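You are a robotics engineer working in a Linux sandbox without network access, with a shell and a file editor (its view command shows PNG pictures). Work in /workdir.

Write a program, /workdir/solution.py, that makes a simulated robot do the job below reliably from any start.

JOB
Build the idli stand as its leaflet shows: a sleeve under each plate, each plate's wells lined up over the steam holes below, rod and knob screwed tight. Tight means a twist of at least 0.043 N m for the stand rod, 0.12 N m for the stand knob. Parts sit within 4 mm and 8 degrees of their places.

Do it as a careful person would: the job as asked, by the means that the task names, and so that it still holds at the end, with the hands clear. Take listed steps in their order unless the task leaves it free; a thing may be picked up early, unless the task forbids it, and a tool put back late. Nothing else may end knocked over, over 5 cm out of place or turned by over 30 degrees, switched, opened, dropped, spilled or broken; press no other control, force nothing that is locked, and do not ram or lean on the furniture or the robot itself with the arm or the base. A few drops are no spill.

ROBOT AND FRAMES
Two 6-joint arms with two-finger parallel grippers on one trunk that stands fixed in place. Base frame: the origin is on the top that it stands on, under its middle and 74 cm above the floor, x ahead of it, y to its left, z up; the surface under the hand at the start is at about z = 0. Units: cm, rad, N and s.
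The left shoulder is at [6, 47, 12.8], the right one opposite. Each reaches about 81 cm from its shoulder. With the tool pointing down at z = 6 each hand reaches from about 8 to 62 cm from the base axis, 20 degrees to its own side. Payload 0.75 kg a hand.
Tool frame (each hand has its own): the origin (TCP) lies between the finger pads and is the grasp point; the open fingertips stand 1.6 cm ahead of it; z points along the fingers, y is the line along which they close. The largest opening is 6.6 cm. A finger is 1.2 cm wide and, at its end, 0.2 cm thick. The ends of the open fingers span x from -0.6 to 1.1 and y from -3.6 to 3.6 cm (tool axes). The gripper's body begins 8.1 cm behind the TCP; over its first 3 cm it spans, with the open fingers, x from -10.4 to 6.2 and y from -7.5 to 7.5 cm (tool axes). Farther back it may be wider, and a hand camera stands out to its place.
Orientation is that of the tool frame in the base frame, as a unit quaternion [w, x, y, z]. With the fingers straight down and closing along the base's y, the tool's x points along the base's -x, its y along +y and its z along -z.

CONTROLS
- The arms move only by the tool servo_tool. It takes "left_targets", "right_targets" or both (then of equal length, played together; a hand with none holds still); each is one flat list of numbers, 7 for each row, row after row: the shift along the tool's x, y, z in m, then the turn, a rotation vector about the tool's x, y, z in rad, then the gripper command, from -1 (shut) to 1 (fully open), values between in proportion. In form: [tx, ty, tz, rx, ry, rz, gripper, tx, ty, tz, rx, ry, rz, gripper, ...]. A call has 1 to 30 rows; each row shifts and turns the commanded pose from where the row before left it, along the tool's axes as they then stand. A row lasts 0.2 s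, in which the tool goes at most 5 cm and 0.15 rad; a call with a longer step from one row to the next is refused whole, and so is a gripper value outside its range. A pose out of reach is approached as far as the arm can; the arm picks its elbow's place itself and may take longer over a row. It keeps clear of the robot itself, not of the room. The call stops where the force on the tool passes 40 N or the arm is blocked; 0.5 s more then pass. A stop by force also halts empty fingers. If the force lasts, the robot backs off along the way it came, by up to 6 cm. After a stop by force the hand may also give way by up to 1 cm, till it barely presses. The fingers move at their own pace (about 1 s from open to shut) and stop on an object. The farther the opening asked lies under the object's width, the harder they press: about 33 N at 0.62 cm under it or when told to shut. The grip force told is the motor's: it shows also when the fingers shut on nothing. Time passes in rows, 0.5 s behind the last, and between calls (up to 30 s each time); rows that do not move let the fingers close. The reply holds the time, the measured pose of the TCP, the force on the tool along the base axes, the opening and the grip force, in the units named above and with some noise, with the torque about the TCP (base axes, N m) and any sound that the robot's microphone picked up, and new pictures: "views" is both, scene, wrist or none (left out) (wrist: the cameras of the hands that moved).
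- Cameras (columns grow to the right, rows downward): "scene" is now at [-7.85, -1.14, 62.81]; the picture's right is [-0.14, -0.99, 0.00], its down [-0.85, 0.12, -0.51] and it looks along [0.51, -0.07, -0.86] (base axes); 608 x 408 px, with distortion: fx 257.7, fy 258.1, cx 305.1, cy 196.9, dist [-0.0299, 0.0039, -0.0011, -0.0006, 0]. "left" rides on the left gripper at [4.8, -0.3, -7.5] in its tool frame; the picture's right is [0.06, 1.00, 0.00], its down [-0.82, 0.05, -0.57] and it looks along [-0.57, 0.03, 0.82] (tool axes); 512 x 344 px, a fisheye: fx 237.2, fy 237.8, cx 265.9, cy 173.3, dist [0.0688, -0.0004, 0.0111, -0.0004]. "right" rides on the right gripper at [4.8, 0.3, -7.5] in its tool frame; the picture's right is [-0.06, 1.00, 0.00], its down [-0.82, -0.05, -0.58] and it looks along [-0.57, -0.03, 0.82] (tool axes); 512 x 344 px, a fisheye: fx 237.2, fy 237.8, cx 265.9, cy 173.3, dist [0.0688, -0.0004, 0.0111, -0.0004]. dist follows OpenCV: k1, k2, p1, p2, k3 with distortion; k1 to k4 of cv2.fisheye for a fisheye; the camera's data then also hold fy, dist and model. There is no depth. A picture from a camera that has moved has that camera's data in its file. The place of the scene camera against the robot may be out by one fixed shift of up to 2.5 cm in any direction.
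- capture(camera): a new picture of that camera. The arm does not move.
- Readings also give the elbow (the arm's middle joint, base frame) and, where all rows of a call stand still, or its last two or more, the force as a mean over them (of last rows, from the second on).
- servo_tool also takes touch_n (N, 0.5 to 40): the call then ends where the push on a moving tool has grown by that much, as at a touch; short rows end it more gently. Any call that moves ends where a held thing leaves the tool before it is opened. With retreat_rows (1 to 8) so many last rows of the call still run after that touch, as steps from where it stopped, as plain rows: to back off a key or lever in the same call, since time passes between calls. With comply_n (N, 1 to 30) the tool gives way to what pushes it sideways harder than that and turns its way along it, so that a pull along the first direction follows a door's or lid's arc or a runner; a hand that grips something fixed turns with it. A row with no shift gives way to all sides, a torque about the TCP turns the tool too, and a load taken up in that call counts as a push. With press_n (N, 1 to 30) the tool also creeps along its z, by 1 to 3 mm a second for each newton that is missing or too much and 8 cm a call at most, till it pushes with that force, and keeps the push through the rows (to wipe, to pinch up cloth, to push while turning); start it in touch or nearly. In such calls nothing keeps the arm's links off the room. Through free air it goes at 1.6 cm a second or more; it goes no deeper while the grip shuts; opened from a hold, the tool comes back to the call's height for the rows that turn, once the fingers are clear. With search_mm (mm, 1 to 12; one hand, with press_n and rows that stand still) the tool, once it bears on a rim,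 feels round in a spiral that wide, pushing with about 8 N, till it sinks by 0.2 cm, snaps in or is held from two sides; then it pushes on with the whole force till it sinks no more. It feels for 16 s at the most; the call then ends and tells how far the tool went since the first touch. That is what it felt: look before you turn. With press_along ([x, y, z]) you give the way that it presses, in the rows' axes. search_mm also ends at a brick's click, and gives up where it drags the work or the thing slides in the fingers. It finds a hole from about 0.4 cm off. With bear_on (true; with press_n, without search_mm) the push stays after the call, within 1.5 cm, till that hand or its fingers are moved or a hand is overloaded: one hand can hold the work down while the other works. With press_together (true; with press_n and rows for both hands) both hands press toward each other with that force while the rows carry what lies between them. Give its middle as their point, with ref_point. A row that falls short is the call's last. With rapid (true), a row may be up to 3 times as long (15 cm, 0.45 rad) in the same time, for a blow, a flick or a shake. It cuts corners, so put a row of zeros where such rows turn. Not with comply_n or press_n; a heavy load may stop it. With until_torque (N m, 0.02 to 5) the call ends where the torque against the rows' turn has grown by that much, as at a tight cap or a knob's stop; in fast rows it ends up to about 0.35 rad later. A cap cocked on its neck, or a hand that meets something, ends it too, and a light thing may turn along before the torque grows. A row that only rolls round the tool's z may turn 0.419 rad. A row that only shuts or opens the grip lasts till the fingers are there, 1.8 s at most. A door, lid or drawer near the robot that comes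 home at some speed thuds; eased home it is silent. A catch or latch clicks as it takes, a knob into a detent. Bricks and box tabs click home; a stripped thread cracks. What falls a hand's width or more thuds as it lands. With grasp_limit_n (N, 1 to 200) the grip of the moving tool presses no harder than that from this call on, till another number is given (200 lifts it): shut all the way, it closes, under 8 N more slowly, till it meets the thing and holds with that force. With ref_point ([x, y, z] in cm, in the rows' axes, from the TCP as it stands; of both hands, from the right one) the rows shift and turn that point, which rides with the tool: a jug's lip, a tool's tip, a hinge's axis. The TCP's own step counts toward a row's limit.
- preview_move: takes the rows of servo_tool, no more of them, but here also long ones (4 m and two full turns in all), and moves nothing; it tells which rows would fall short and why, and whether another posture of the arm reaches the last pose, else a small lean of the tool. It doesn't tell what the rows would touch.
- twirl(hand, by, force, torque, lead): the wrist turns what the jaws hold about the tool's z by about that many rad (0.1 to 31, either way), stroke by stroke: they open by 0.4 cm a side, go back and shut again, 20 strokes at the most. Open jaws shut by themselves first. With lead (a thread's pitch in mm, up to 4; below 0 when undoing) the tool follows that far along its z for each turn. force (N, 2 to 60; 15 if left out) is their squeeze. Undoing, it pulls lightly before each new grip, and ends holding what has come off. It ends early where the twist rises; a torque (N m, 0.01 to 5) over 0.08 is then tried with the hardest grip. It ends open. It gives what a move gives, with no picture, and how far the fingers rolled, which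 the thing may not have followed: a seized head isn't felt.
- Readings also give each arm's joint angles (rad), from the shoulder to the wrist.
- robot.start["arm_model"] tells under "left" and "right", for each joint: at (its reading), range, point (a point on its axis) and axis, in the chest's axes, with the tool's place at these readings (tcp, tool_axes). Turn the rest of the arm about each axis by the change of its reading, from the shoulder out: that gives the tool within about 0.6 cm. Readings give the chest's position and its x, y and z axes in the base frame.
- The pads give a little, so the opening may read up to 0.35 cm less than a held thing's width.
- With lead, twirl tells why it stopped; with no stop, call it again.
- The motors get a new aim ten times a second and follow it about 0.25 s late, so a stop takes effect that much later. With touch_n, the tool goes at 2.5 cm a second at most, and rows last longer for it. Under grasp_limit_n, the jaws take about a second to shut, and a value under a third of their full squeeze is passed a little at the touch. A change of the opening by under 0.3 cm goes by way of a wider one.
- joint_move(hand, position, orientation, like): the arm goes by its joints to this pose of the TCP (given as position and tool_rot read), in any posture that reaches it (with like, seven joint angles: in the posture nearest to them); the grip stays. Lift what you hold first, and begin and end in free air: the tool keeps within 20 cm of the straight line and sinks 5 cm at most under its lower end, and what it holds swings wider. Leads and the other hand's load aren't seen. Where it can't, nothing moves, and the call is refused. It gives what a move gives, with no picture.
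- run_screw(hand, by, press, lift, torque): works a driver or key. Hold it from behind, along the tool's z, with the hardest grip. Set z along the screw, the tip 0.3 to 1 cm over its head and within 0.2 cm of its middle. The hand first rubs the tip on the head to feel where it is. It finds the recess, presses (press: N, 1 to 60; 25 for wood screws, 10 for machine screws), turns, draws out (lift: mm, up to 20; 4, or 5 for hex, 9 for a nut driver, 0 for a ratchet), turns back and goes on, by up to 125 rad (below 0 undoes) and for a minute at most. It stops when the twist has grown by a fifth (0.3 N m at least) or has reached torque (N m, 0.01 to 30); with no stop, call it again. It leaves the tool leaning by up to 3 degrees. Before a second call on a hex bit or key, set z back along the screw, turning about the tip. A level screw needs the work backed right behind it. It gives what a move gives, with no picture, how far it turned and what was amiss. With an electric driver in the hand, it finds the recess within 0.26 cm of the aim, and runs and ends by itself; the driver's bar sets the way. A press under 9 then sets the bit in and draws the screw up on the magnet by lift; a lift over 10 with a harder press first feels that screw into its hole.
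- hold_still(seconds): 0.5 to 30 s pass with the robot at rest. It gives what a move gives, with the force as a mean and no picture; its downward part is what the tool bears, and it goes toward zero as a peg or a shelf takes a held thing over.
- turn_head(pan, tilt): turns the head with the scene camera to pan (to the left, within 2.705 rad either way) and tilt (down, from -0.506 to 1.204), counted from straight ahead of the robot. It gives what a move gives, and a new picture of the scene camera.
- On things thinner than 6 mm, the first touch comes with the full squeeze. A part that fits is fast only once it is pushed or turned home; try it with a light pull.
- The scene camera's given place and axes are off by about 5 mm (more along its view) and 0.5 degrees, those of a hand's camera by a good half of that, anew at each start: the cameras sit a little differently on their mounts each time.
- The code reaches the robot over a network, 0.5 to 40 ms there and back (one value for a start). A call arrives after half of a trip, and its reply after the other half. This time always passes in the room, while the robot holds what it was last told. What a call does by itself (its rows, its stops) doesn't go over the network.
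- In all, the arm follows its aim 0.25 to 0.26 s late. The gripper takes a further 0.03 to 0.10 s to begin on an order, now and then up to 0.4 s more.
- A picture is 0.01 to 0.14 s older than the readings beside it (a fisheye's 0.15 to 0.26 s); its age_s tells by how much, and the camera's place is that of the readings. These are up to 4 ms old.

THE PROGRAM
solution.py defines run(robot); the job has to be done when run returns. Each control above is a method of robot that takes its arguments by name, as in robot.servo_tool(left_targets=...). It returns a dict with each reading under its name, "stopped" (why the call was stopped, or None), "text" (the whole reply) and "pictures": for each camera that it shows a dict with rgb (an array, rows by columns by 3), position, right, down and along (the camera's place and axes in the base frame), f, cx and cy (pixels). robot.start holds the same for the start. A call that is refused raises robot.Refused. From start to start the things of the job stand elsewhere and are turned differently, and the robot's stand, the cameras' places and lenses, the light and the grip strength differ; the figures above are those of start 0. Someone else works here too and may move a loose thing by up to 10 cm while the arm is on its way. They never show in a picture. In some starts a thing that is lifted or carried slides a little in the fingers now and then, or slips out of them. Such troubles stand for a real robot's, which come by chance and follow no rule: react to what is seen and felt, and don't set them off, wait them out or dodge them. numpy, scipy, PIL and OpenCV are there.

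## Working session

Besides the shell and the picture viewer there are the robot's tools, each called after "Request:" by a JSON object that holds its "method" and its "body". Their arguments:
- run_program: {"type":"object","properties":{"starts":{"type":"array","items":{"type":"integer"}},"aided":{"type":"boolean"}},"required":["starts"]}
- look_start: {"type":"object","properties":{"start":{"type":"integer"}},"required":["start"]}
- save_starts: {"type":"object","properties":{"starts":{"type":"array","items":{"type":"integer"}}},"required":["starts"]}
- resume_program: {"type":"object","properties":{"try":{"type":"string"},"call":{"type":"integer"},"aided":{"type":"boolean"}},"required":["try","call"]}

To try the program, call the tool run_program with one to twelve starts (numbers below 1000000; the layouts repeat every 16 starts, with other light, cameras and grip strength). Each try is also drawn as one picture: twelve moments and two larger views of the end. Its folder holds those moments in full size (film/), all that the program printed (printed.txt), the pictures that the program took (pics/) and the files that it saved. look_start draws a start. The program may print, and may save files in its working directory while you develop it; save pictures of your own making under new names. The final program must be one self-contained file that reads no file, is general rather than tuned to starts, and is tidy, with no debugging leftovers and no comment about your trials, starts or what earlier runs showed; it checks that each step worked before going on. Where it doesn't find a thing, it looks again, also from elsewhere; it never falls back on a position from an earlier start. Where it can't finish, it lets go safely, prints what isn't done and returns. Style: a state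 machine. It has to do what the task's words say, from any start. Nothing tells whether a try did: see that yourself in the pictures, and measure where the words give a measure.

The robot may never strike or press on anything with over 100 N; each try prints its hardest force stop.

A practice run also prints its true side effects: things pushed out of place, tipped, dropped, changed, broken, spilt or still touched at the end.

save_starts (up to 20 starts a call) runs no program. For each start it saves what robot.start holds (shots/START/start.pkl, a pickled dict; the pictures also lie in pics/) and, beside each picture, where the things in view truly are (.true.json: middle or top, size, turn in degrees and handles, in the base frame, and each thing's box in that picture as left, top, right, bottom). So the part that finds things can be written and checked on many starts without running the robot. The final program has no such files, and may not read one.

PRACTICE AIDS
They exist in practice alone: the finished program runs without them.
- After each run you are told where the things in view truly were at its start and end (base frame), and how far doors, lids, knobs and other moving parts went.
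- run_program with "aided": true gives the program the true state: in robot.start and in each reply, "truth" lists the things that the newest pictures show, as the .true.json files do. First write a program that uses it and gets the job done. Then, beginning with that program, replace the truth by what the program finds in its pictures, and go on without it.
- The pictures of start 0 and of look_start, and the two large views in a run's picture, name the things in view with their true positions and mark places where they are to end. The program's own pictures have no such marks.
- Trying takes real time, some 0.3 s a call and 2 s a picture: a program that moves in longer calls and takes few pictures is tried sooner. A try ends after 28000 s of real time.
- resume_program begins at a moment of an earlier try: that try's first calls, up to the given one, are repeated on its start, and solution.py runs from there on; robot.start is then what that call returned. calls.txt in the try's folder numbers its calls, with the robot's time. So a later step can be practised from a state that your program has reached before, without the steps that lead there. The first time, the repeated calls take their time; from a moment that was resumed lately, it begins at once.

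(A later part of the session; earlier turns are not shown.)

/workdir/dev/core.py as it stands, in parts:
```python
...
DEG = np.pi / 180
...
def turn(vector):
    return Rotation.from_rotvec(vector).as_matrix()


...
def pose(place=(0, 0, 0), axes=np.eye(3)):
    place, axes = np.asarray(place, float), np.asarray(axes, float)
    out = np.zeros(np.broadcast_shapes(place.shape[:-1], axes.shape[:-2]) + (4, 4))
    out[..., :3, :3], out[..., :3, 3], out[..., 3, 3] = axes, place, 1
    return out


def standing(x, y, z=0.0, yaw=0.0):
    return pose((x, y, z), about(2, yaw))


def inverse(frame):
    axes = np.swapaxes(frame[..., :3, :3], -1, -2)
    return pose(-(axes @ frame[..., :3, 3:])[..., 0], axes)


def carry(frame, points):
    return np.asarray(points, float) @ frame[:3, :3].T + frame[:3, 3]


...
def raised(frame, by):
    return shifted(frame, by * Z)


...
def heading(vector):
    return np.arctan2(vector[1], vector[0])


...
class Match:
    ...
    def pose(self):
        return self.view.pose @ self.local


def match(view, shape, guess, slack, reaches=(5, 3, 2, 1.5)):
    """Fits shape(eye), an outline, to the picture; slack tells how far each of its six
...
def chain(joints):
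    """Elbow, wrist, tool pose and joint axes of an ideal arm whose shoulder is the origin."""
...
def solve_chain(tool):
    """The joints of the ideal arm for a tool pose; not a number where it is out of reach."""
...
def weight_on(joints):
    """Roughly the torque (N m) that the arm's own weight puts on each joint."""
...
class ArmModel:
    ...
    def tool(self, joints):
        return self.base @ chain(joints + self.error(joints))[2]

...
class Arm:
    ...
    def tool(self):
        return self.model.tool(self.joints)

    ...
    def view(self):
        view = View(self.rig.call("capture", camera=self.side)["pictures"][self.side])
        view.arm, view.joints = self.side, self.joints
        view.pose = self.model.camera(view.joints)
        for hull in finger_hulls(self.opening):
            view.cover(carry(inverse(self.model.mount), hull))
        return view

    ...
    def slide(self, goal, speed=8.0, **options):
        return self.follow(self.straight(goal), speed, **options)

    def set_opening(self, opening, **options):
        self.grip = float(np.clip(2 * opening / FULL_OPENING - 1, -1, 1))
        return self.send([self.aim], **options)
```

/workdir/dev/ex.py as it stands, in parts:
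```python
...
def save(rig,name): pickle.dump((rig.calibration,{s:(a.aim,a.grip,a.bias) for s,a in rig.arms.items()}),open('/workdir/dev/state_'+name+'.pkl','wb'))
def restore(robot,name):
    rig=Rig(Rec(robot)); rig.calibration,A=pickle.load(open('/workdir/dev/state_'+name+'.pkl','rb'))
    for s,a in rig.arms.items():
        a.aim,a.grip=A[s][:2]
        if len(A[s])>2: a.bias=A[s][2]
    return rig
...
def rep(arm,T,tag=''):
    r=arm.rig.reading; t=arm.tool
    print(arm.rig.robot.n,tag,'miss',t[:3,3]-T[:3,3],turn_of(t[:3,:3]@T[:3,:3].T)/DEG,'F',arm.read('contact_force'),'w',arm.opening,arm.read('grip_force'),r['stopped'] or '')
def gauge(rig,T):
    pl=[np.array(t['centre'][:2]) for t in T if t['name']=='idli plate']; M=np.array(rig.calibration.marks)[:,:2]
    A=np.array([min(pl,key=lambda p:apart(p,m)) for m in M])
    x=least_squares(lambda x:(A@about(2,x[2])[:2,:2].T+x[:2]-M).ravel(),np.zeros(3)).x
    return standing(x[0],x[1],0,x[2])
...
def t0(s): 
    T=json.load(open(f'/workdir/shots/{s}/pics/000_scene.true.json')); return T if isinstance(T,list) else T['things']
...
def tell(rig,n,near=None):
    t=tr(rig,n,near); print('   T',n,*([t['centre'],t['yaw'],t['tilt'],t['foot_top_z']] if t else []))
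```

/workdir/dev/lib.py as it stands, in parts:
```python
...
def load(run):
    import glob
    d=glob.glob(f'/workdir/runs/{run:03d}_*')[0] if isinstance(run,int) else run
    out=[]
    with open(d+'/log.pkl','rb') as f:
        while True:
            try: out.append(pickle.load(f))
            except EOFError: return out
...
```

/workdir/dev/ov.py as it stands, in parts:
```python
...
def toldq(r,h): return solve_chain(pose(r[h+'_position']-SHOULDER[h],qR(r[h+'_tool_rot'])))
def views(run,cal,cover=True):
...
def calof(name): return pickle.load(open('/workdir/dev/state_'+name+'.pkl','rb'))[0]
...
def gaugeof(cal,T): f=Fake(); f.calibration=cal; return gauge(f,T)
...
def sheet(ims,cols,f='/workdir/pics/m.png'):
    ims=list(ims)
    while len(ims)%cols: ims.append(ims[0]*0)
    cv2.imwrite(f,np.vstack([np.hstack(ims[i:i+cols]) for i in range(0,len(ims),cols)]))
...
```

Request:
{"method": "resume_program", "body": {"try": "022_start0", "call": 233, "aided": true}}

```text
start 0: the program ran to its end; ended at 324 s after 15 calls; force stops 0; side effects: idli plate2 is still touched; picture: runs/023_start0/film.png
truly, at the start (base frame, cm): idli stand foot middle [29.8, 6.6, 0.9], turned -90.0 degrees; spacer sleeve middle [30.9, -3.2, 1.4], turned -56.0 degrees; idli plate middle [29.2, 21.0, 1.2], turned -90.0 degrees; spacer sleeve middle [17.9, 7.9, 1.4], turned -7.0 degrees; idli plate middle [28.7, -20.2, 1.2], turned -68.0 degrees; spacer sleeve middle [41.0, 28.7, 1.4], turned -178.0 degrees; idli plate middle [25.3, 39.4, 1.2], turned -17.0 degrees; spacer sleeve middle [13.3, -8.1, 1.4], turned -135.0 degrees; idli plate middle [26.3, -43.8, 1.2], turned 135.0 degrees; spacer sleeve middle [47.9, -7.0, 1.4], turned 36.0 degrees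; idli plate middle [50.0, 39.5, 1.2], turned -3.0 degrees; spacer sleeve middle [13.7, 6.1, 1.4], turned -176.0 degrees; idli plate middle [48.3, -31.2, 1.2], turned 93.0 degrees; stand rod middle [46.0, 14.4, 11.6], turned -91.0 degrees; stand knob middle [13.5, -19.7, 1.6], turned 64.0 degrees; sleeve holder middle [46.1, 7.3, 2.0], turned -91.0 degrees
truly, at the end (base frame, cm): idli stand foot middle [30.0, 7.5, 0.9], turned -99.0 degrees; spacer sleeve middle [30.9, -3.2, 1.4], turned -56.0 degrees; idli plate middle [29.2, 21.0, 1.2], turned -90.0 degrees; spacer sleeve middle [30.0, 7.5, 3.2], turned 7.0 degrees; idli plate middle [23.9, -13.1, 18.3], turned -73.0 degrees; spacer sleeve middle [41.0, 28.7, 1.4], turned -178.0 degrees; idli plate middle [25.3, 39.4, 1.2], turned -17.0 degrees; spacer sleeve middle [13.3, -8.1, 1.4], turned -135.0 degrees; idli plate middle [26.3, -43.8, 1.2], turned 135.0 degrees; spacer sleeve middle [47.9, -7.0, 1.4], turned 36.0 degrees; idli plate middle [50.0, 39.5, 1.2], turned -3.0 degrees; spacer sleeve middle [13.7, 6.1, 1.4], turned -176.0 degrees; idli plate middle [48.3, -31.2, 1.2], turned 93.0 degrees; stand rod middle [30.0, 7.5, 11.2], turned -114.0 degrees; stand knob middle [13.5, -19.7, 1.6], turned 64.0 degrees; sleeve holder middle [46.0, 7.3, 2.0], turned -91.0 degrees
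7  miss [-0.08 -0.02 -0.03] [0.1  0.04 0.14] F [0.3, 0.2, 1.1] w 2.0 0.0 
8  miss [-0.09 -0.06 -0.06] [-0.2  -0.03 -0.08] F [0.9, 0.2, 2.7] w 0.01 33.4 
   T plate [23.6, -13.1, 1.2] -74.0 0 [0.0, 2.4]
   T plate [23.9, -13.4, 6.9] -74.0 2 [5.4, 8.5]
   T plate [23.8, -13.2, 18.1] -73.0 2 [16.6, 19.6]
saved 13
   T plate [23.9, -13.1, 18.3] -73.0 2 [16.8, 19.9]
```

```bash
cd /workdir
cat > /tmp/a.py <<'E'
import sys; sys.path.insert(0,'/workdir/dev')
from ov import *
cal=calof('rod3'); G=gaugeof(cal,t0(0))
V=views('022_start0',cal)[:7]+views('023_start0',cal)[:4]; print([(i,v.arm) for i,v,_,_ in V])
sheet([cv2.rotate(v.rgb.astype(np.uint8)[...,::-1].copy(),cv2.ROTATE_180) for i,v,_,_ in V],3)
E
OMP_NUM_THREADS=1 python3 /tmp/a.py; tail -4 runs/023_start0/calls.txt
```

```text
[(7, 'left'), (13, 'left'), (16, 'left'), (21, 'left'), (27, 'left'), (29, 'left'), (32, 'left'), (3, 'right'), (9, 'right'), (11, 'right'), (13, 'right')]
245 313.6 s servo_tool
246 313.7 s capture
247 324.2 s hold_still
248 324.2 s capture
```

View /workdir/pics/m.png

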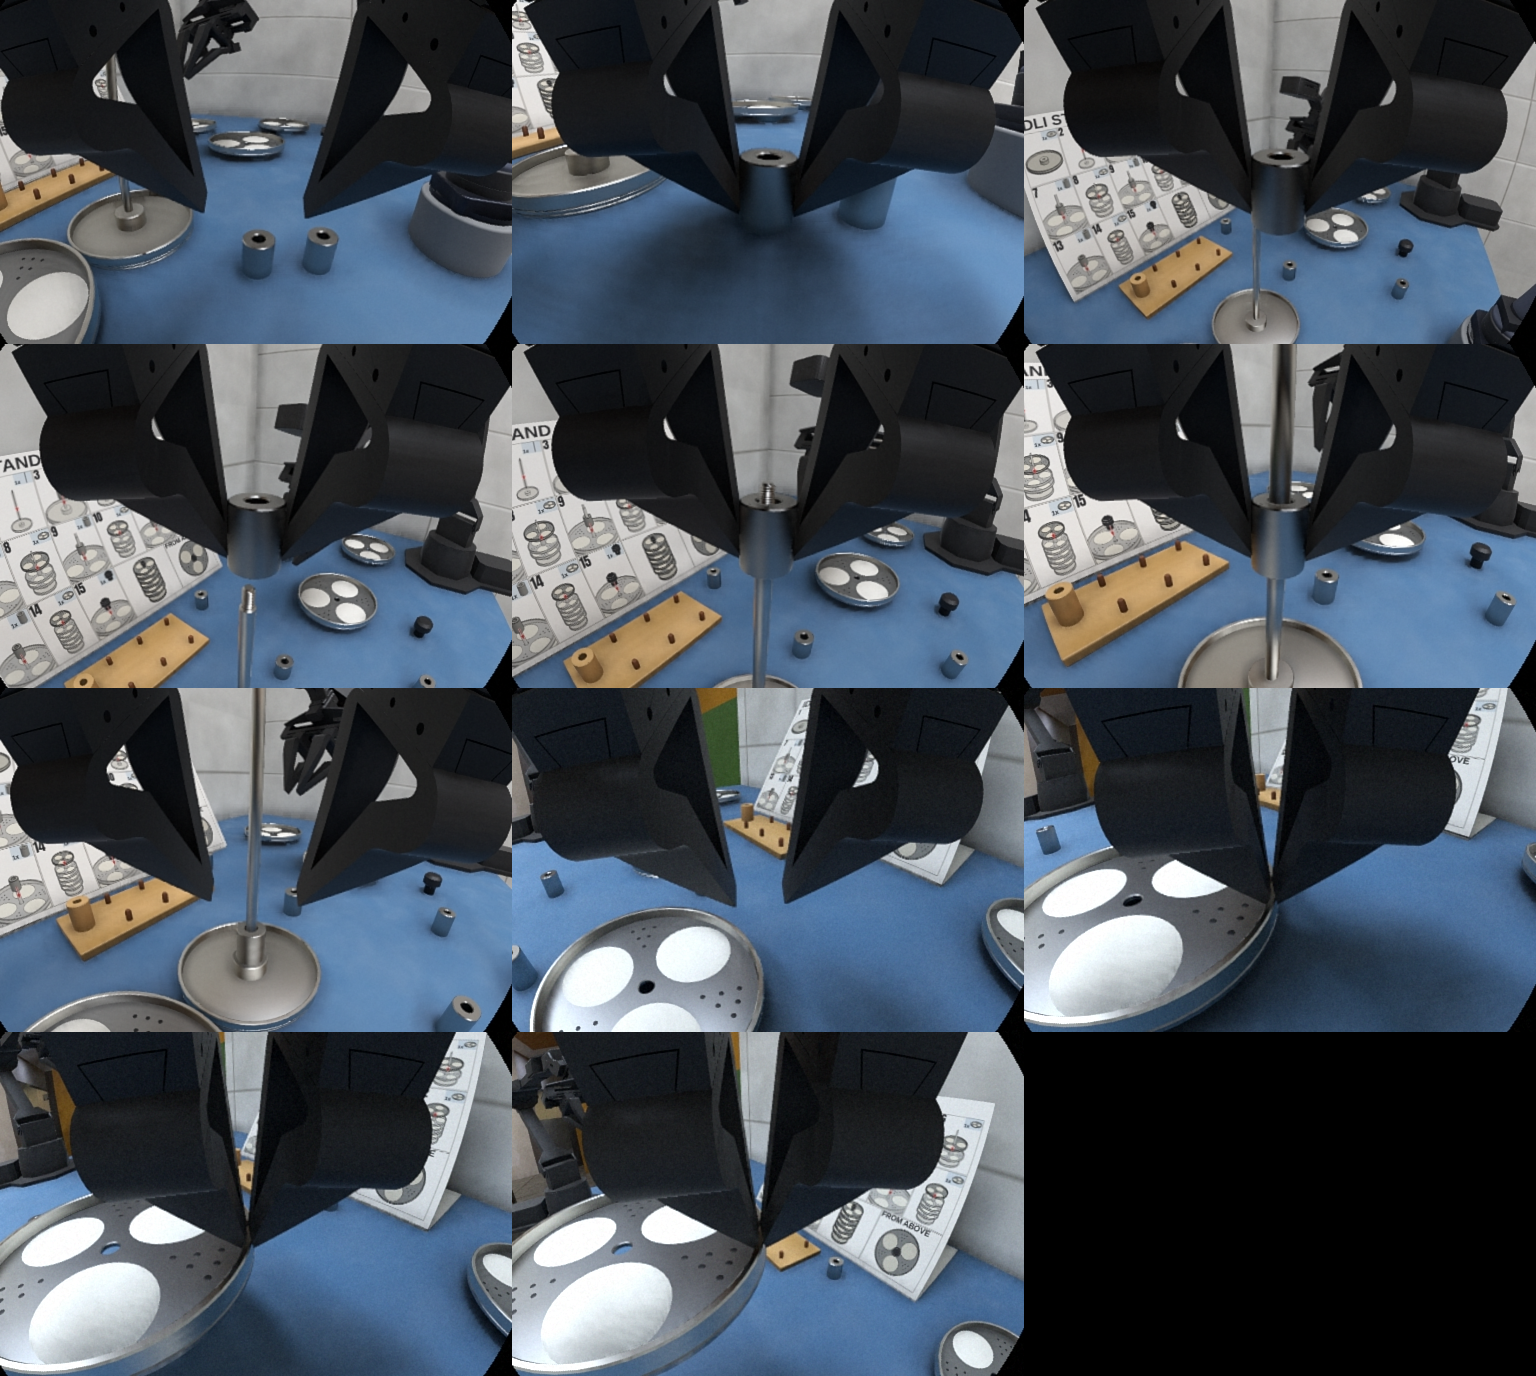

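```bash
cd /workdir && cat > solution.py <<'E'
import sys; sys.path.insert(0,'/workdir/dev')
from ex import *
def run(robot):
    rig=restore(robot,'pl2'); L,R=rig.arms['left'],rig.arms['right']; G=gauge(rig,t0(0))
    rod=carry(G,[30.0,7.5,0])
    v=R.view(); guess=G@standing(23.85,-13.2,16.9,(-73-30)*DEG)
    def fit(v,guess,tag):
        m=match(v,plate_outline,guess,[.1,.1,.1,1,1,1],(10,6,3,2,1.5)); P=m.pose
        print('  fit',tag,round(m.quality,2),round(m.shown,2),carry(inverse(G),carry(P,[0,0,1.2])),P[:2,2]/DEG,round(heading(P[:,0])/DEG+30,1),'inhand',carry(inverse(R.tool),carry(P,[0,0,1.52])))
        return inverse(R.tool)@P
    H=fit(v,guess,''); tell(rig,'plate',guess[:3,3]); yaw=heading((R.tool@H)[:,0])
    def goal(z,off=(0,0)): return standing(rod[0]+off[0],rod[1]+off[1],z-1.52,yaw)@inverse(H)
    R.slide(goal(21,(-5,-12)),10); R.view(); R.slide(goal(26.5,(-4,-9)),10); R.view(); R.slide(goal(26,(0,0)),10); v=R.view(); H=fit(v,R.tool@H,'over'); tell(rig,'plate',rod+[0,0,25])
    save(rig,'pl3'); print('saved',rig.robot.n)
    for off in ((.3,0),(-.2,0),(0,.14),(0,0)):
        for z in (24.5,23.3,22.5): R.slide(goal(z,off),6)
        rep(R,goal(z,off),off); v=R.view(); fit(v,R.tool@H,'above')
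        for z in (21.7,21.1): R.slide(goal(z,off),4,free=False)
        rep(R,goal(z,off),off); v=R.view(); fit(v,R.tool@H,'down'); tell(rig,'plate',rod+[0,0,21]); tell(rig,'rod')
        if off!=(0,0): R.slide(goal(25.5,off),6)
    for z in (20.3,19.5,18): R.slide(goal(z),4,free=False); rep(R,goal(z),z)
    v=R.view(); fit(v,R.tool@H,'down'); tell(rig,'plate',rod+[0,0,18]); tell(rig,'rod')
    R.slide(goal(5.6),6,free=False); rep(R,goal(5.6)); v=R.view(); fit(v,R.tool@H,'down'); tell(rig,'plate',rod+[0,0,5]); tell(rig,'rod')
    R.slide(goal(4.9),3,free=False); rep(R,goal(4.9)); R.set_opening(1.6); R.slide(raised(R.tool,5),6); R.view(); tell(rig,'plate',rod+[0,0,5]); tell(rig,'rod')
    save(rig,'pl4'); print('saved',rig.robot.n)
E
```

```text
(no output)
```

Request:
{"method": "resume_program", "body": {"try": "023_start0", "call": 248, "aided": true}}

```text
start 0: the program ran to its end; ended at 365 s after 48 calls; force stops 0; side effects: none; picture: runs/024_start0/film.png
truly, at the start (base frame, cm): idli stand foot middle [29.8, 6.6, 0.9], turned -90.0 degrees; spacer sleeve middle [30.9, -3.2, 1.4], turned -56.0 degrees; idli plate middle [29.2, 21.0, 1.2], turned -90.0 degrees; spacer sleeve middle [17.9, 7.9, 1.4], turned -7.0 degrees; idli plate middle [28.7, -20.2, 1.2], turned -68.0 degrees; spacer sleeve middle [41.0, 28.7, 1.4], turned -178.0 degrees; idli plate middle [25.3, 39.4, 1.2], turned -17.0 degrees; spacer sleeve middle [13.3, -8.1, 1.4], turned -135.0 degrees; idli plate middle [26.3, -43.8, 1.2], turned 135.0 degrees; spacer sleeve middle [47.9, -7.0, 1.4], turned 36.0 degrees; idli plate middle [50.0, 39.5, 1.2], turned -3.0 degrees; spacer sleeve middle [13.7, 6.1, 1.4], turned -176.0 degrees; idli plate middle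 [48.3, -31.2, 1.2], turned 93.0 degrees; stand rod middle [46.0, 14.4, 11.6], turned -91.0 degrees; stand knob middle [13.5, -19.7, 1.6], turned 64.0 degrees; sleeve holder middle [46.1, 7.3, 2.0], turned -91.0 degrees
truly, at the end (base frame, cm): idli stand foot middle [30.0, 7.5, 0.9], turned -99.0 degrees; spacer sleeve middle [30.9, -3.2, 1.4], turned -56.0 degrees; idli plate middle [29.2, 21.0, 1.2], turned -90.0 degrees; spacer sleeve middle [30.0, 7.5, 3.2], turned 7.0 degrees; idli plate middle [30.1, 7.5, 4.6], turned -73.0 degrees; spacer sleeve middle [41.0, 28.7, 1.4], turned -178.0 degrees; idli plate middle [25.3, 39.4, 1.2], turned -17.0 degrees; spacer sleeve middle [13.3, -8.1, 1.4], turned -135.0 degrees; idli plate middle [26.3, -43.8, 1.2], turned 135.0 degrees; spacer sleeve middle [47.9, -7.0, 1.4], turned 36.0 degrees; idli plate middle [50.0, 39.5, 1.2], turned -3.0 degrees; spacer sleeve middle [13.7, 6.1, 1.4], turned -176.0 degrees; idli plate middle [48.3, -31.2, 1.2], turned 93.0 degrees; stand rod middle [30.0, 7.5, 11.2], turned -114.0 degrees; stand knob middle [13.5, -19.7, 1.6], turned 64.0 degrees; sleeve holder middle [46.0, 7.3, 2.0], turned -91.0 degrees
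] -73.1 inhand [0.28 6.72 2.46]
13 (0.3, 0) miss [ 0.08 -0.03  0.38] [ 0.5  -0.06 -0.21] F [3.4, 4.2, 1.9] w 0.01 33.1 
  fit down 0.91 0.68 [30.33  7.48 21.47] [ 2.   -1.67] -72.7 inhand [0.18 6.76 2.19]
   T plate [30.5, 7.4, 21.7] -73.0 2 [20.1, 23.3]
   T rod [30.0, 7.5, 11.2] -114.0 0 [0.6, 21.7]
18 (-0.2, 0) miss [-0.07  0.09 -0.05] [-0.11  0.11  0.04] F [3.7, 4.8, 1.4] w 0.01 33.0 
  fit above 0.9 0.7 [29.73  7.58 22.12] [0.05 0.16] -72.9 inhand [0.28 6.72 2.46]
21 (-0.2, 0) miss [ 0.08 -0.12  0.15] [ 0.19 -0.03 -0.12] F [0.9, 1.4, -1.7] w 0.01 33.2 
  fit down 0.92 0.7 [29.89  7.39 20.94] [-0.05 -0.16] -73.1 inhand [0.28 6.72 2.45]
   T plate [30.1, 7.3, 21.2] -74.0 1 [19.9, 22.5]
   T rod [30.0, 7.5, 11.2] -114.0 0 [0.6, 21.7]
26 (0, 0.14) miss [ 0.02 -0.06 -0.23] [-0.06  0.06 -0.1 ] F [3.9, 6.1, 0.5] w 0.01 33.2 
  fit above 0.89 0.7 [30.02  7.59 21.94] [0.04 0.11] -73.0 inhand [0.28 6.72 2.46]
29 (0, 0.14) miss [-0.14  0.03 -0.16] [0.12 0.17 0.18] F [1.8, 2.1, -1.7] w 0.01 33.1 
  fit down 0.91 0.7 [29.84  7.66 20.64] [ 0.15 -0.1 ] -72.7 inhand [0.28 6.72 2.47]
   T plate [30.1, 7.6, 20.9] -73.0 0 [19.6, 22.2]
   T rod [30.0, 7.5, 11.2] -114.0 0 [0.6, 21.7]
34 (0, 0) miss [ 0.17 -0.04 -0.26] [-0.21  0.27 -0.1 ] F [3.6, 4.9, 0.2] w 0.01 33.0 
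  fit above 0.89 0.7 [30.17  7.47 21.92] [0.29 0.27] -73.0 inhand [0.28 6.73 2.47]
37 (0, 0) miss [-0.06 -0.08  0.02] [-0.1  -0.1   0.07] F [0.5, 1.2, -0.5] w 0.01 32.8 
  fit down 0.91 0.7 [29.93  7.42 20.78] [-0.1   0.13] -72.9 inhand [0.28 6.72 2.46]
   T plate [30.1, 7.3, 21.0] -73.0 0 [19.8, 22.3]
   T rod [30.0, 7.5, 11.2] -114.0 0 [0.6, 21.7]
39 20.3 miss [0.04 0.   0.14] [ 0.02  0.01 -0.01] F [1.4, 1.2, 1.7] w 0.01 33.2 
40 19.5 miss [-0.07  0.06  0.63] [ 0.73 -0.37  0.04] F [2.2, 3.7, 0.2] w 0.01 32.8 
41 18 miss [-0.11 -0.06  0.17] [ 0.32 -0.01 -0.04] F [1.2, 4.0, 0.2] w 0.01 33.0 
  fit down 0.86 0.7 [29.89  7.46 17.93] [ 0.42 -0.49] -73.0 inhand [0.24 6.73 2.41]
   T plate [30.1, 7.4, 18.2] -74.0 1 [16.9, 19.5]
   T rod [30.0, 7.5, 11.2] -114.0 0 [0.6, 21.7]
43  miss [-0.22 -0.06  0.79] [ 0.97 -0.4   0.01] F [0.4, 1.1, 1.3] w 0.01 32.9 
  fit down 0.79 0.7 [29.81  7.5   6.11] [-0.36 -0.96] -73.1 inhand [0.26 6.72 2.46]
   T plate [30.0, 7.4, 6.4] -74.0 1 [4.9, 7.8]
   T rod [30.0, 7.5, 11.2] -114.0 0 [0.6, 21.7]
45  miss [-0.04  0.1   1.04] [ 0.91 -1.03  0.34] F [-3.2, -3.8, -1.3] w 0.01 32.3 
   T plate [30.1, 7.5, 4.6] -73.0 0 [3.4, 5.8]
   T rod [30.0, 7.5, 11.2] -114.0 0 [0.6, 21.7]
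saved 48
```

```bash
cd /workdir && head -12 runs/024_start0/printed.txt; cat > /tmp/a.py <<'E'
import sys; sys.path.insert(0,'/workdir/dev')
from ov import *
A=pickle.load(open('dev/state_pl2.pkl','rb'))[1]['right']; aim=A[0]; print(A[2]*1000)
L=load('/workdir/runs/024_start0'); t=L[0][2]['time_s']
for i,(nm,kw,r,_) in enumerate(L):
    if nm=='servo_tool':
        rows=np.reshape(kw['right_targets'],(-1,7))
        for w in rows: aim=aim@pose(w[:3]*100,turn(w[3:6]))
        q=toldq(r,'right'); print(i,len(rows),round(r['time_s']-t,1),'q',q,'cmd-q',((solve_chain(aim)-q)*1000).round(0),r['right_contact_force'],r['right_position'][2])
    t=r.get('time_s',t)
cal=calof('rod3'); G=gaugeof(cal,t0(0))
V=views('024_start0',cal)
sheet([cv2.rotate(v.rgb.astype(np.uint8)[...,::-1].copy(),cv2.ROTATE_180) for i,v,_,_ in [V[k] for k in (1,2,3,4,5,6,7,-3,-2)]],3)
E
OMP_NUM_THREADS=1 python3 /tmp/a.py
```

```text
  fit  0.9 0.7 [ 23.8  -13.07  18.28] [-1.47  0.56] -72.9 inhand [0.28 6.72 2.45]
   T plate [23.9, -13.1, 18.3] -73.0 2 [16.8, 19.9]
  fit over 0.89 0.7 [29.9   7.39 25.42] [-0.07  0.14] -72.6 inhand [0.28 6.72 2.45]
   T plate [30.1, 7.3, 25.7] -73.0 0 [24.4, 26.9]
saved 7
10 (0.3, 0) miss [ 0.01 -0.04 -0.28] [-0.39  0.15 -0.17] F [3.3, 5.3, 1.7] w 0.01 32.4 
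  fit above 0.89 0.7 [30.32  7.46 21.88] [0.11 0.41] -73.1 inhand [0.28 6.72 2.46]
13 (0.3, 0) miss [ 0.08 -0.03  0.38] [ 0.5  -0.06 -0.21] F [3.4, 4.2, 1.9] w 0.01 33.1 
  fit down 0.91 0.68 [30.33  7.48 21.47] [ 2.   -1.67] -72.7 inhand [0.18 6.76 2.19]
   T plate [30.5, 7.4, 21.7] -73.0 2 [20.1, 23.3]
   T rod [30.0, 7.5, 11.2] -114.0 0 [0.6, 21.7]
18 (-0.2, 0) miss [-0.07  0.09 -0.05] [-0.11  0.11  0.04] F [3.7, 4.8, 1.4] w 0.01 33.0 
[11.69 -3.71  3.31 -4.64 -5.62 12.93]
2 6 1.9 q [ 0.92 -0.02  1.68  0.2   0.97 -0.19] cmd-q [13.  2. -6.  3. -0.  7.] [-1.6, -2.6, -2.8] 23.23
4 5 1.5 q [ 0.95  0.09  1.35  0.19  1.18 -0.14] cmd-q [10. -4.  6.  4. -7.  1.] [-1.6, -3.8, -3.1] 28.98
6 6 1.8 q [ 0.98  0.48  0.79  0.17  1.34 -0.11] cmd-q [ 11.   8. -23.   1.   9.  11.] [-3.1, -3.8, -3.8] 28.32
8 3 1.2 q [ 0.97  0.49  0.84  0.18  1.3  -0.12] cmd-q [  8. -27.  22.   1. -17.   8.] [2.8, 4.2, 1.3] 26.82
9 2 1.0 q [ 0.97  0.48  0.9   0.17  1.25 -0.11] cmd-q [  9. -41.  26.   4. -18.   5.] [3.6, 6.1, 0.9] 25.1
10 2 0.9 q [ 0.97  0.46  0.95  0.17  1.21 -0.11] cmd-q [  4. -37.  20.  10. -18.  -1.] [3.3, 5.3, 1.7] 24.78
12 2 1.0 q [ 0.97  0.45  0.99  0.18  1.18 -0.12] cmd-q [  6. -33.  18.   7. -15.   4.] [4.4, 5.5, 0.6] 24.33
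13 2 1.0 q [ 0.97  0.44  1.01  0.18  1.16 -0.12] cmd-q [ 13. -31.  24.   0. -16.   4.] [3.4, 4.2, 1.9] 24.05
15 5 1.6 q [ 0.97  0.48  0.79  0.18  1.33 -0.11] cmd-q [12. -5.  5. -1. -6.  6.] [-3.6, -3.8, -4.2] 28.79
16 3 1.1 q [ 0.98  0.47  0.88  0.17  1.27 -0.1 ] cmd-q [  8. -35.  15.   4.  -5.   6.] [3.9, 5.8, 1.6] 26.54
17 2 0.9 q [ 0.98  0.45  0.93  0.17  1.24 -0.11] cmd-q [  7. -37.  17.   7. -12.   2.] [4.7, 5.7, 1.1] 25.56
18 2 1.0 q [ 0.98  0.45  0.97  0.17  1.21 -0.11] cmd-q [ 10. -39.  23.   2. -15.   6.] [3.7, 4.8, 1.4] 25.0
20 2 1.0 q [ 0.98  0.43  1.01  0.17  1.16 -0.11] cmd-q [  8. -34.  13.   6.  -7.   3.] [3.5, 5.2, 1.5] 24.23
21 2 0.9 q [ 0.98  0.43  1.04  0.17  1.15 -0.11] cmd-q [ 13. -30.  17.  -0. -12.   7.] [0.9, 1.4, -1.7] 23.8
23 5 1.6 q [ 0.98  0.47  0.8   0.17  1.34 -0.1 ] cmd-q [ 12. -10.  17.   3. -15.   6.] [-3.7, -4.6, -4.2] 28.92
24 3 1.2 q [ 0.98  0.47  0.87  0.18  1.27 -0.11] cmd-q [12. -8.  8.  2. -4.  5.] [1.7, 2.0, 0.6] 26.74
25 2 0.9 q [ 0.98  0.47  0.9   0.17  1.25 -0.11] cmd-q [ 11. -40.  31.   2. -20.   9.] [4.0, 5.8, 1.3] 25.68
26 2 0.9 q [ 0.98  0.45  0.97  0.17  1.2  -0.11] cmd-q [  6. -34.  14.   6.  -9.   2.] [3.9, 6.1, 0.5] 24.83
28 2 1.0 q [ 0.98  0.44  1.    0.17  1.17 -0.11] cmd-q [ 11. -31.   9.   6.  -7.   2.] [3.3, 5.3, 0.8] 24.12
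29 2 1.0 q [ 0.98  0.44  1.03  0.18  1.15 -0.12] cmd-q [ 11. -28.   8.   1.  -4.   5.] [1.8, 2.1, -1.7] 23.51
31 5 1.5 q [ 0.97  0.49  0.78  0.17  1.34 -0.1 ] cmd-q [ 10. -14.  18.   0.  -9.   2.] [-3.2, -4.6, -3.8] 28.72
32 3 1.2 q [ 0.98  0.47  0.88  0.17  1.27 -0.11] cmd-q [ 10. -33.  12.   7.  -6.   4.] [4.5, 6.0, 1.2] 26.54
33 2 0.9 q [ 0.98  0.46  0.93  0.17  1.24 -0.11] cmd-q [  6. -36.  16.   4. -10.   9.] [3.8, 6.4, 0.8] 25.64
34 2 1.0 q [ 0.97  0.45  0.96  0.18  1.21 -0.11] cmd-q [ 10. -40.  19.  -4. -12.   4.] [3.6, 4.9, 0.2] 24.81
36 2 0.9 q [ 0.98  0.44  1.01  0.17  1.17 -0.11] cmd-q [  9. -32.  12.   0.  -9.   6.] [3.1, 5.6, 0.2] 24.35
37 2 1.0 q [ 0.98  0.43  1.03  0.17  1.15 -0.11] cmd-q [  5. -14.  13.   5. -10.   7.] [0.5, 1.2, -0.5] 23.67
39 2 1.2 q [ 0.98  0.44  1.05  0.17  1.13 -0.12] cmd-q [  6. -19.  25.   3. -17.   4.] [1.4, 1.2, 1.7] 23.0
40 3 1.1 q [ 0.98  0.42  1.08  0.18  1.09 -0.12] cmd-q [ 10. -29.  20.   1.  -8.   3.] [2.2, 3.7, 0.2] 22.68
41 4 1.4 q [ 0.98  0.42  1.15  0.18  1.04 -0.12] cmd-q [  5. -10.   9.   1.  -5.   3.] [1.2, 4.0, 0.2] 20.72
43 12 2.9 q [ 0.98  0.49  1.44  0.2   0.67 -0.16] cmd-q [ 9.  5.  1. -0.  1.  4.] [0.4, 1.1, 1.3] 8.91
45 4 1.4 q [ 0.98  0.5   1.44  0.2   0.65 -0.16] cmd-q [ 3.  2. -6.  4. -3.  5.] [-3.2, -3.8, -1.3] 8.44
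46 1 1.0 q [ 0.97  0.51  1.43  0.2   0.65 -0.16] cmd-q [ 9.  0. -2. -4. -5.  6.] [-2.1, -3.2, 0.2] 8.47
47 6 1.7 q [ 0.97  0.44  1.35  0.19  0.79 -0.14] cmd-q [ 10. -26.  -4.  -4.  -2.   8.] [0.1, 0.4, -1.2] 14.05
```

View /workdir/pics/m.png

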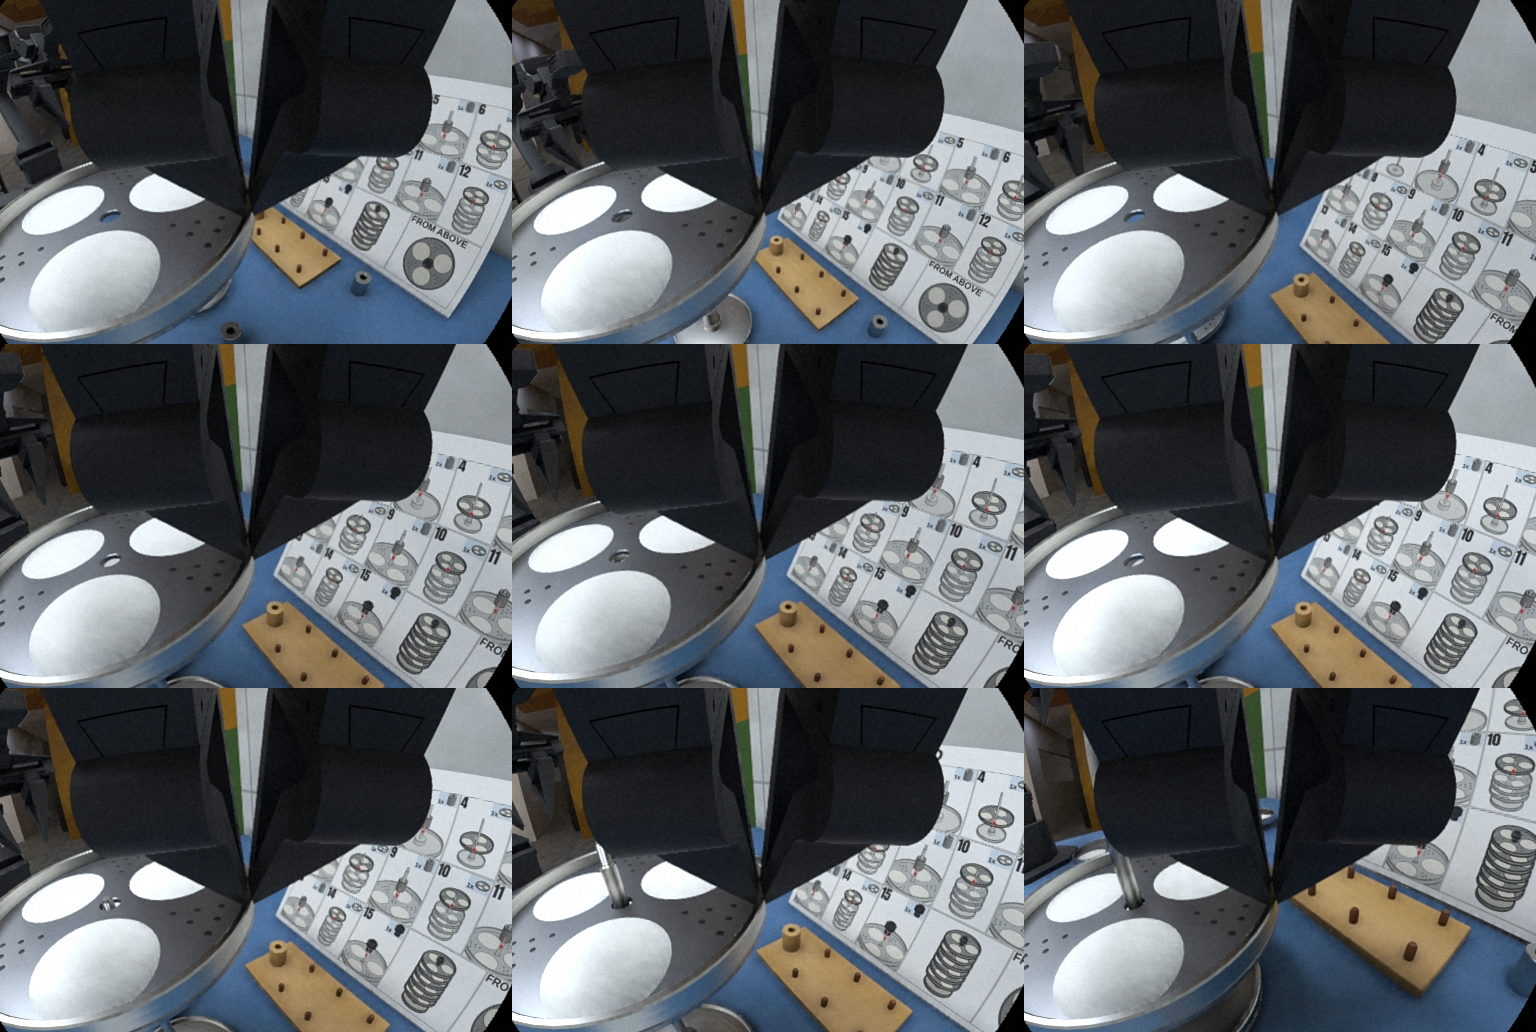

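```bash
cd /workdir
cat > dev/fric.py <<'E'
import sys; sys.path.insert(0,'/workdir/dev')
from ov import *
def samples(run,state=None,sides=('left','right')):
    L=load('/workdir/runs/'+run); r0=L[0][2]; out=[]
    for h in sides:
        aim=pickle.load(open(f'dev/state_{state}.pkl','rb'))[1][h][0] if state else chain(toldq(r0,h))[2]
        q0=toldq(r0,h)
        for i,(nm,kw,r,_) in enumerate(L[1:]):
            if 'left_position' not in r: continue
            q=toldq(r,h)
            if r['stopped'] or nm not in('servo_tool','hold_still','turn_head','preview_move') or any('out of reach' in k for k in r): break
            if nm=='servo_tool' and h+'_targets' in kw:
                rows=np.reshape(kw[h+'_targets'],(-1,7)); cs=[solve_chain(aim)]
                for w in rows: aim=aim@pose(w[:3]*100,turn(w[3:6])); cs.append(solve_chain(aim))
                cs=np.array(cs); k=len(cs)-1
                while k>1 and abs(cs[k]-cs[k-1]).max()<1e-6: k-=1
                last=cs[k]-cs[k-1]; 
                out.append(dict(h=h,q=q,dq=q-q0,lag=cs[-1]-q,last=last,tau=weight_on(q),i=i+1))
            q0=q
    return out
if __name__=='__main__':
  for run,st,sides in [('005_start2',None,None),('005_start5',None,None),('005_start9',None,None),('005_start12',None,None),('007_start0',None,None),('009_start0','cal0',None),('022_start0','rod4',['right']),('024_start0','pl2',['right'])]:
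    S=samples(run,st,sides or ('left','right')); print(run,len(S))
    for j in (0,1,2,3,4,5):
        P=[(s['tau'][j],np.sign(s['last'][j]),s['lag'][j]*1000,s['last'][j]) for s in S if s['dq'][j]*np.sign(s['last'][j])>.008 and abs(s['last'][j])>1e-4]
        if len(P)<5: continue
        t,d,l,v=np.array(P).T; A=np.stack([d*0+1,d],1); x=np.linalg.lstsq(A,l,rcond=None)[0]
        print('   j',j,len(P),'off,play',x.round(1),'rms',np.std(l-A@x).round(1),'tau',t.min().round(1),t.max().round(1), 'corr(|tau|)',np.corrcoef(abs(t)+1e-9*d,d*(l-A@x))[0,1].round(2),'corr(v)',np.corrcoef(abs(v),d*(l-A@x))[0,1].round(2))
E
OMP_NUM_THREADS=1 python3 dev/fric.py 2>&1 | grep -v Warn
```

```text
005_start2 33
   j 0 33 off,play [-2.8 -0.3] rms 6.8 tau 0.0 0.0 corr(|tau|) -0.0 corr(v) -0.1
   j 1 25 off,play [0.1 6.4] rms 6.8 tau 2.1 7.5 corr(|tau|) 0.08 corr(v) 0.39
   j 2 27 off,play [-4.8  6. ] rms 9.2 tau 2.7 3.3 corr(|tau|) 0.21 corr(v) 0.24
   j 3 25 off,play [ 2.6 -0.3] rms 10.3 tau -0.3 0.2 corr(|tau|) -0.01 corr(v) -0.02
   j 4 30 off,play [1.7 5.2] rms 6.0 tau -0.2 0.3 corr(|tau|) 0.21 corr(v) -0.0
   j 5 33 off,play [-2.7  4.7] rms 8.1 tau -0.0 0.0 corr(|tau|) 0.0 corr(v) -0.33
005_start5 36
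   j 0 33 off,play [-0.9  1.5] rms 8.3 tau 0.0 0.0 corr(|tau|) 0.0 corr(v) -0.25
   j 1 28 off,play [-0.9  8. ] rms 5.9 tau 1.5 7.1 corr(|tau|) -0.09 corr(v) -0.43
   j 2 26 off,play [-2.5  6.6] rms 6.9 tau 2.7 3.3 corr(|tau|) -0.05 corr(v) -0.07
   j 3 28 off,play [-0.6  1.7] rms 11.8 tau -0.1 0.3 corr(|tau|) -0.06 corr(v) 0.02
   j 4 32 off,play [0.3 2.3] rms 4.4 tau -0.2 0.3 corr(|tau|) 0.06 corr(v) 0.2
   j 5 34 off,play [1.1 0.4] rms 10.0 tau -0.0 0.0 corr(|tau|) 0.0 corr(v) -0.14
005_start9 30
   j 0 25 off,play [-3. -1.] rms 7.1 tau 0.0 0.0 corr(|tau|) 0.0 corr(v) -0.65
   j 1 26 off,play [1.7 8.4] rms 6.4 tau 1.5 7.3 corr(|tau|) 0.33 corr(v) 0.02
   j 2 25 off,play [-6.4  6.6] rms 7.2 tau 2.6 3.3 corr(|tau|) 0.03 corr(v) 0.4
   j 3 23 off,play [3.6 1.9] rms 8.3 tau -0.2 0.3 corr(|tau|) -0.06 corr(v) 0.23
   j 4 24 off,play [3.7 4. ] rms 5.1 tau -0.3 0.3 corr(|tau|) 0.05 corr(v) 0.31
   j 5 29 off,play [-1.7  1.9] rms 6.3 tau -0.0 0.0 corr(|tau|) -0.0 corr(v) -0.39
005_start12 36
   j 0 35 off,play [1.1 1.6] rms 9.6 tau 0.0 0.0 corr(|tau|) -0.0 corr(v) -0.15
   j 1 29 off,play [1.4 7.7] rms 6.1 tau 1.5 6.9 corr(|tau|) 0.25 corr(v) -0.02
   j 2 26 off,play [-6.7  7.3] rms 4.9 tau 2.7 3.4 corr(|tau|) 0.24 corr(v) 0.25
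   j 3 25 off,play [-6.2 -4.2] rms 12.2 tau -0.3 0.2 corr(|tau|) 0.24 corr(v) 0.01
   j 4 28 off,play [2.1 3. ] rms 4.3 tau -0.3 0.1 corr(|tau|) -0.4 corr(v) 0.01
   j 5 34 off,play [2.8 2.7] rms 9.8 tau -0.0 0.0 corr(|tau|) 0.0 corr(v) -0.24
007_start0 2
009_start0 16
   j 0 7 off,play [-3.2  6.5] rms 4.5 tau 0.0 0.0 corr(|tau|) 0.0 corr(v) -0.24
   j 1 9 off,play [-5.4  7.7] rms 3.8 tau 4.1 5.9 corr(|tau|) 0.58 corr(v) -0.17
   j 2 12 off,play [-12.2   7.3] rms 8.4 tau 3.0 3.4 corr(|tau|) 0.48 corr(v) 0.55
   j 3 7 off,play [8.2 1.8] rms 5.4 tau -0.1 0.0 corr(|tau|) 0.78 corr(v) 0.66
   j 4 9 off,play [0.4 5.5] rms 4.7 tau 0.2 0.3 corr(|tau|) 0.11 corr(v) -0.01
   j 5 8 off,play [-8.5  1.1] rms 5.9 tau -0.0 0.0 corr(|tau|) 0.0 corr(v) 0.25
022_start0 11
   j 1 9 off,play [-9.4  8.6] rms 6.2 tau 2.8 6.5 corr(|tau|) 0.83 corr(v) 0.43
   j 2 8 off,play [5.3 7.6] rms 3.4 tau 2.6 3.5 corr(|tau|) 0.15 corr(v) 0.38
   j 3 9 off,play [-10.2  -0.8] rms 9.5 tau -0.1 -0.1 corr(|tau|) 0.73 corr(v) 0.28
   j 4 8 off,play [-0.8  4. ] rms 4.3 tau 0.2 0.3 corr(|tau|) -0.26 corr(v) 0.41
   j 5 8 off,play [8.1 2.3] rms 9.5 tau -0.0 0.0 corr(|tau|) 0.0 corr(v) 0.48
024_start0 33
   j 1 19 off,play [-17.5  15.7] rms 5.2 tau 4.4 6.5 corr(|tau|) -0.07 corr(v) 0.5
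   j 2 31 off,play [9.1 7.1] rms 8.6 tau 3.4 3.6 corr(|tau|) 0.22 corr(v) 0.41
   j 3 12 off,play [ 1.4 -0.5] rms 2.2 tau -0.1 -0.1 corr(|tau|) -0.05 corr(v) -0.25
   j 4 32 off,play [-7.2  3. ] rms 5.9 tau 0.3 0.3 corr(|tau|) -0.41 corr(v) 0.3
   j 5 12 off,play [5.1 0.8] rms 2.4 tau -0.0 0.0 corr(|tau|) -0.0 corr(v) 0.14
```

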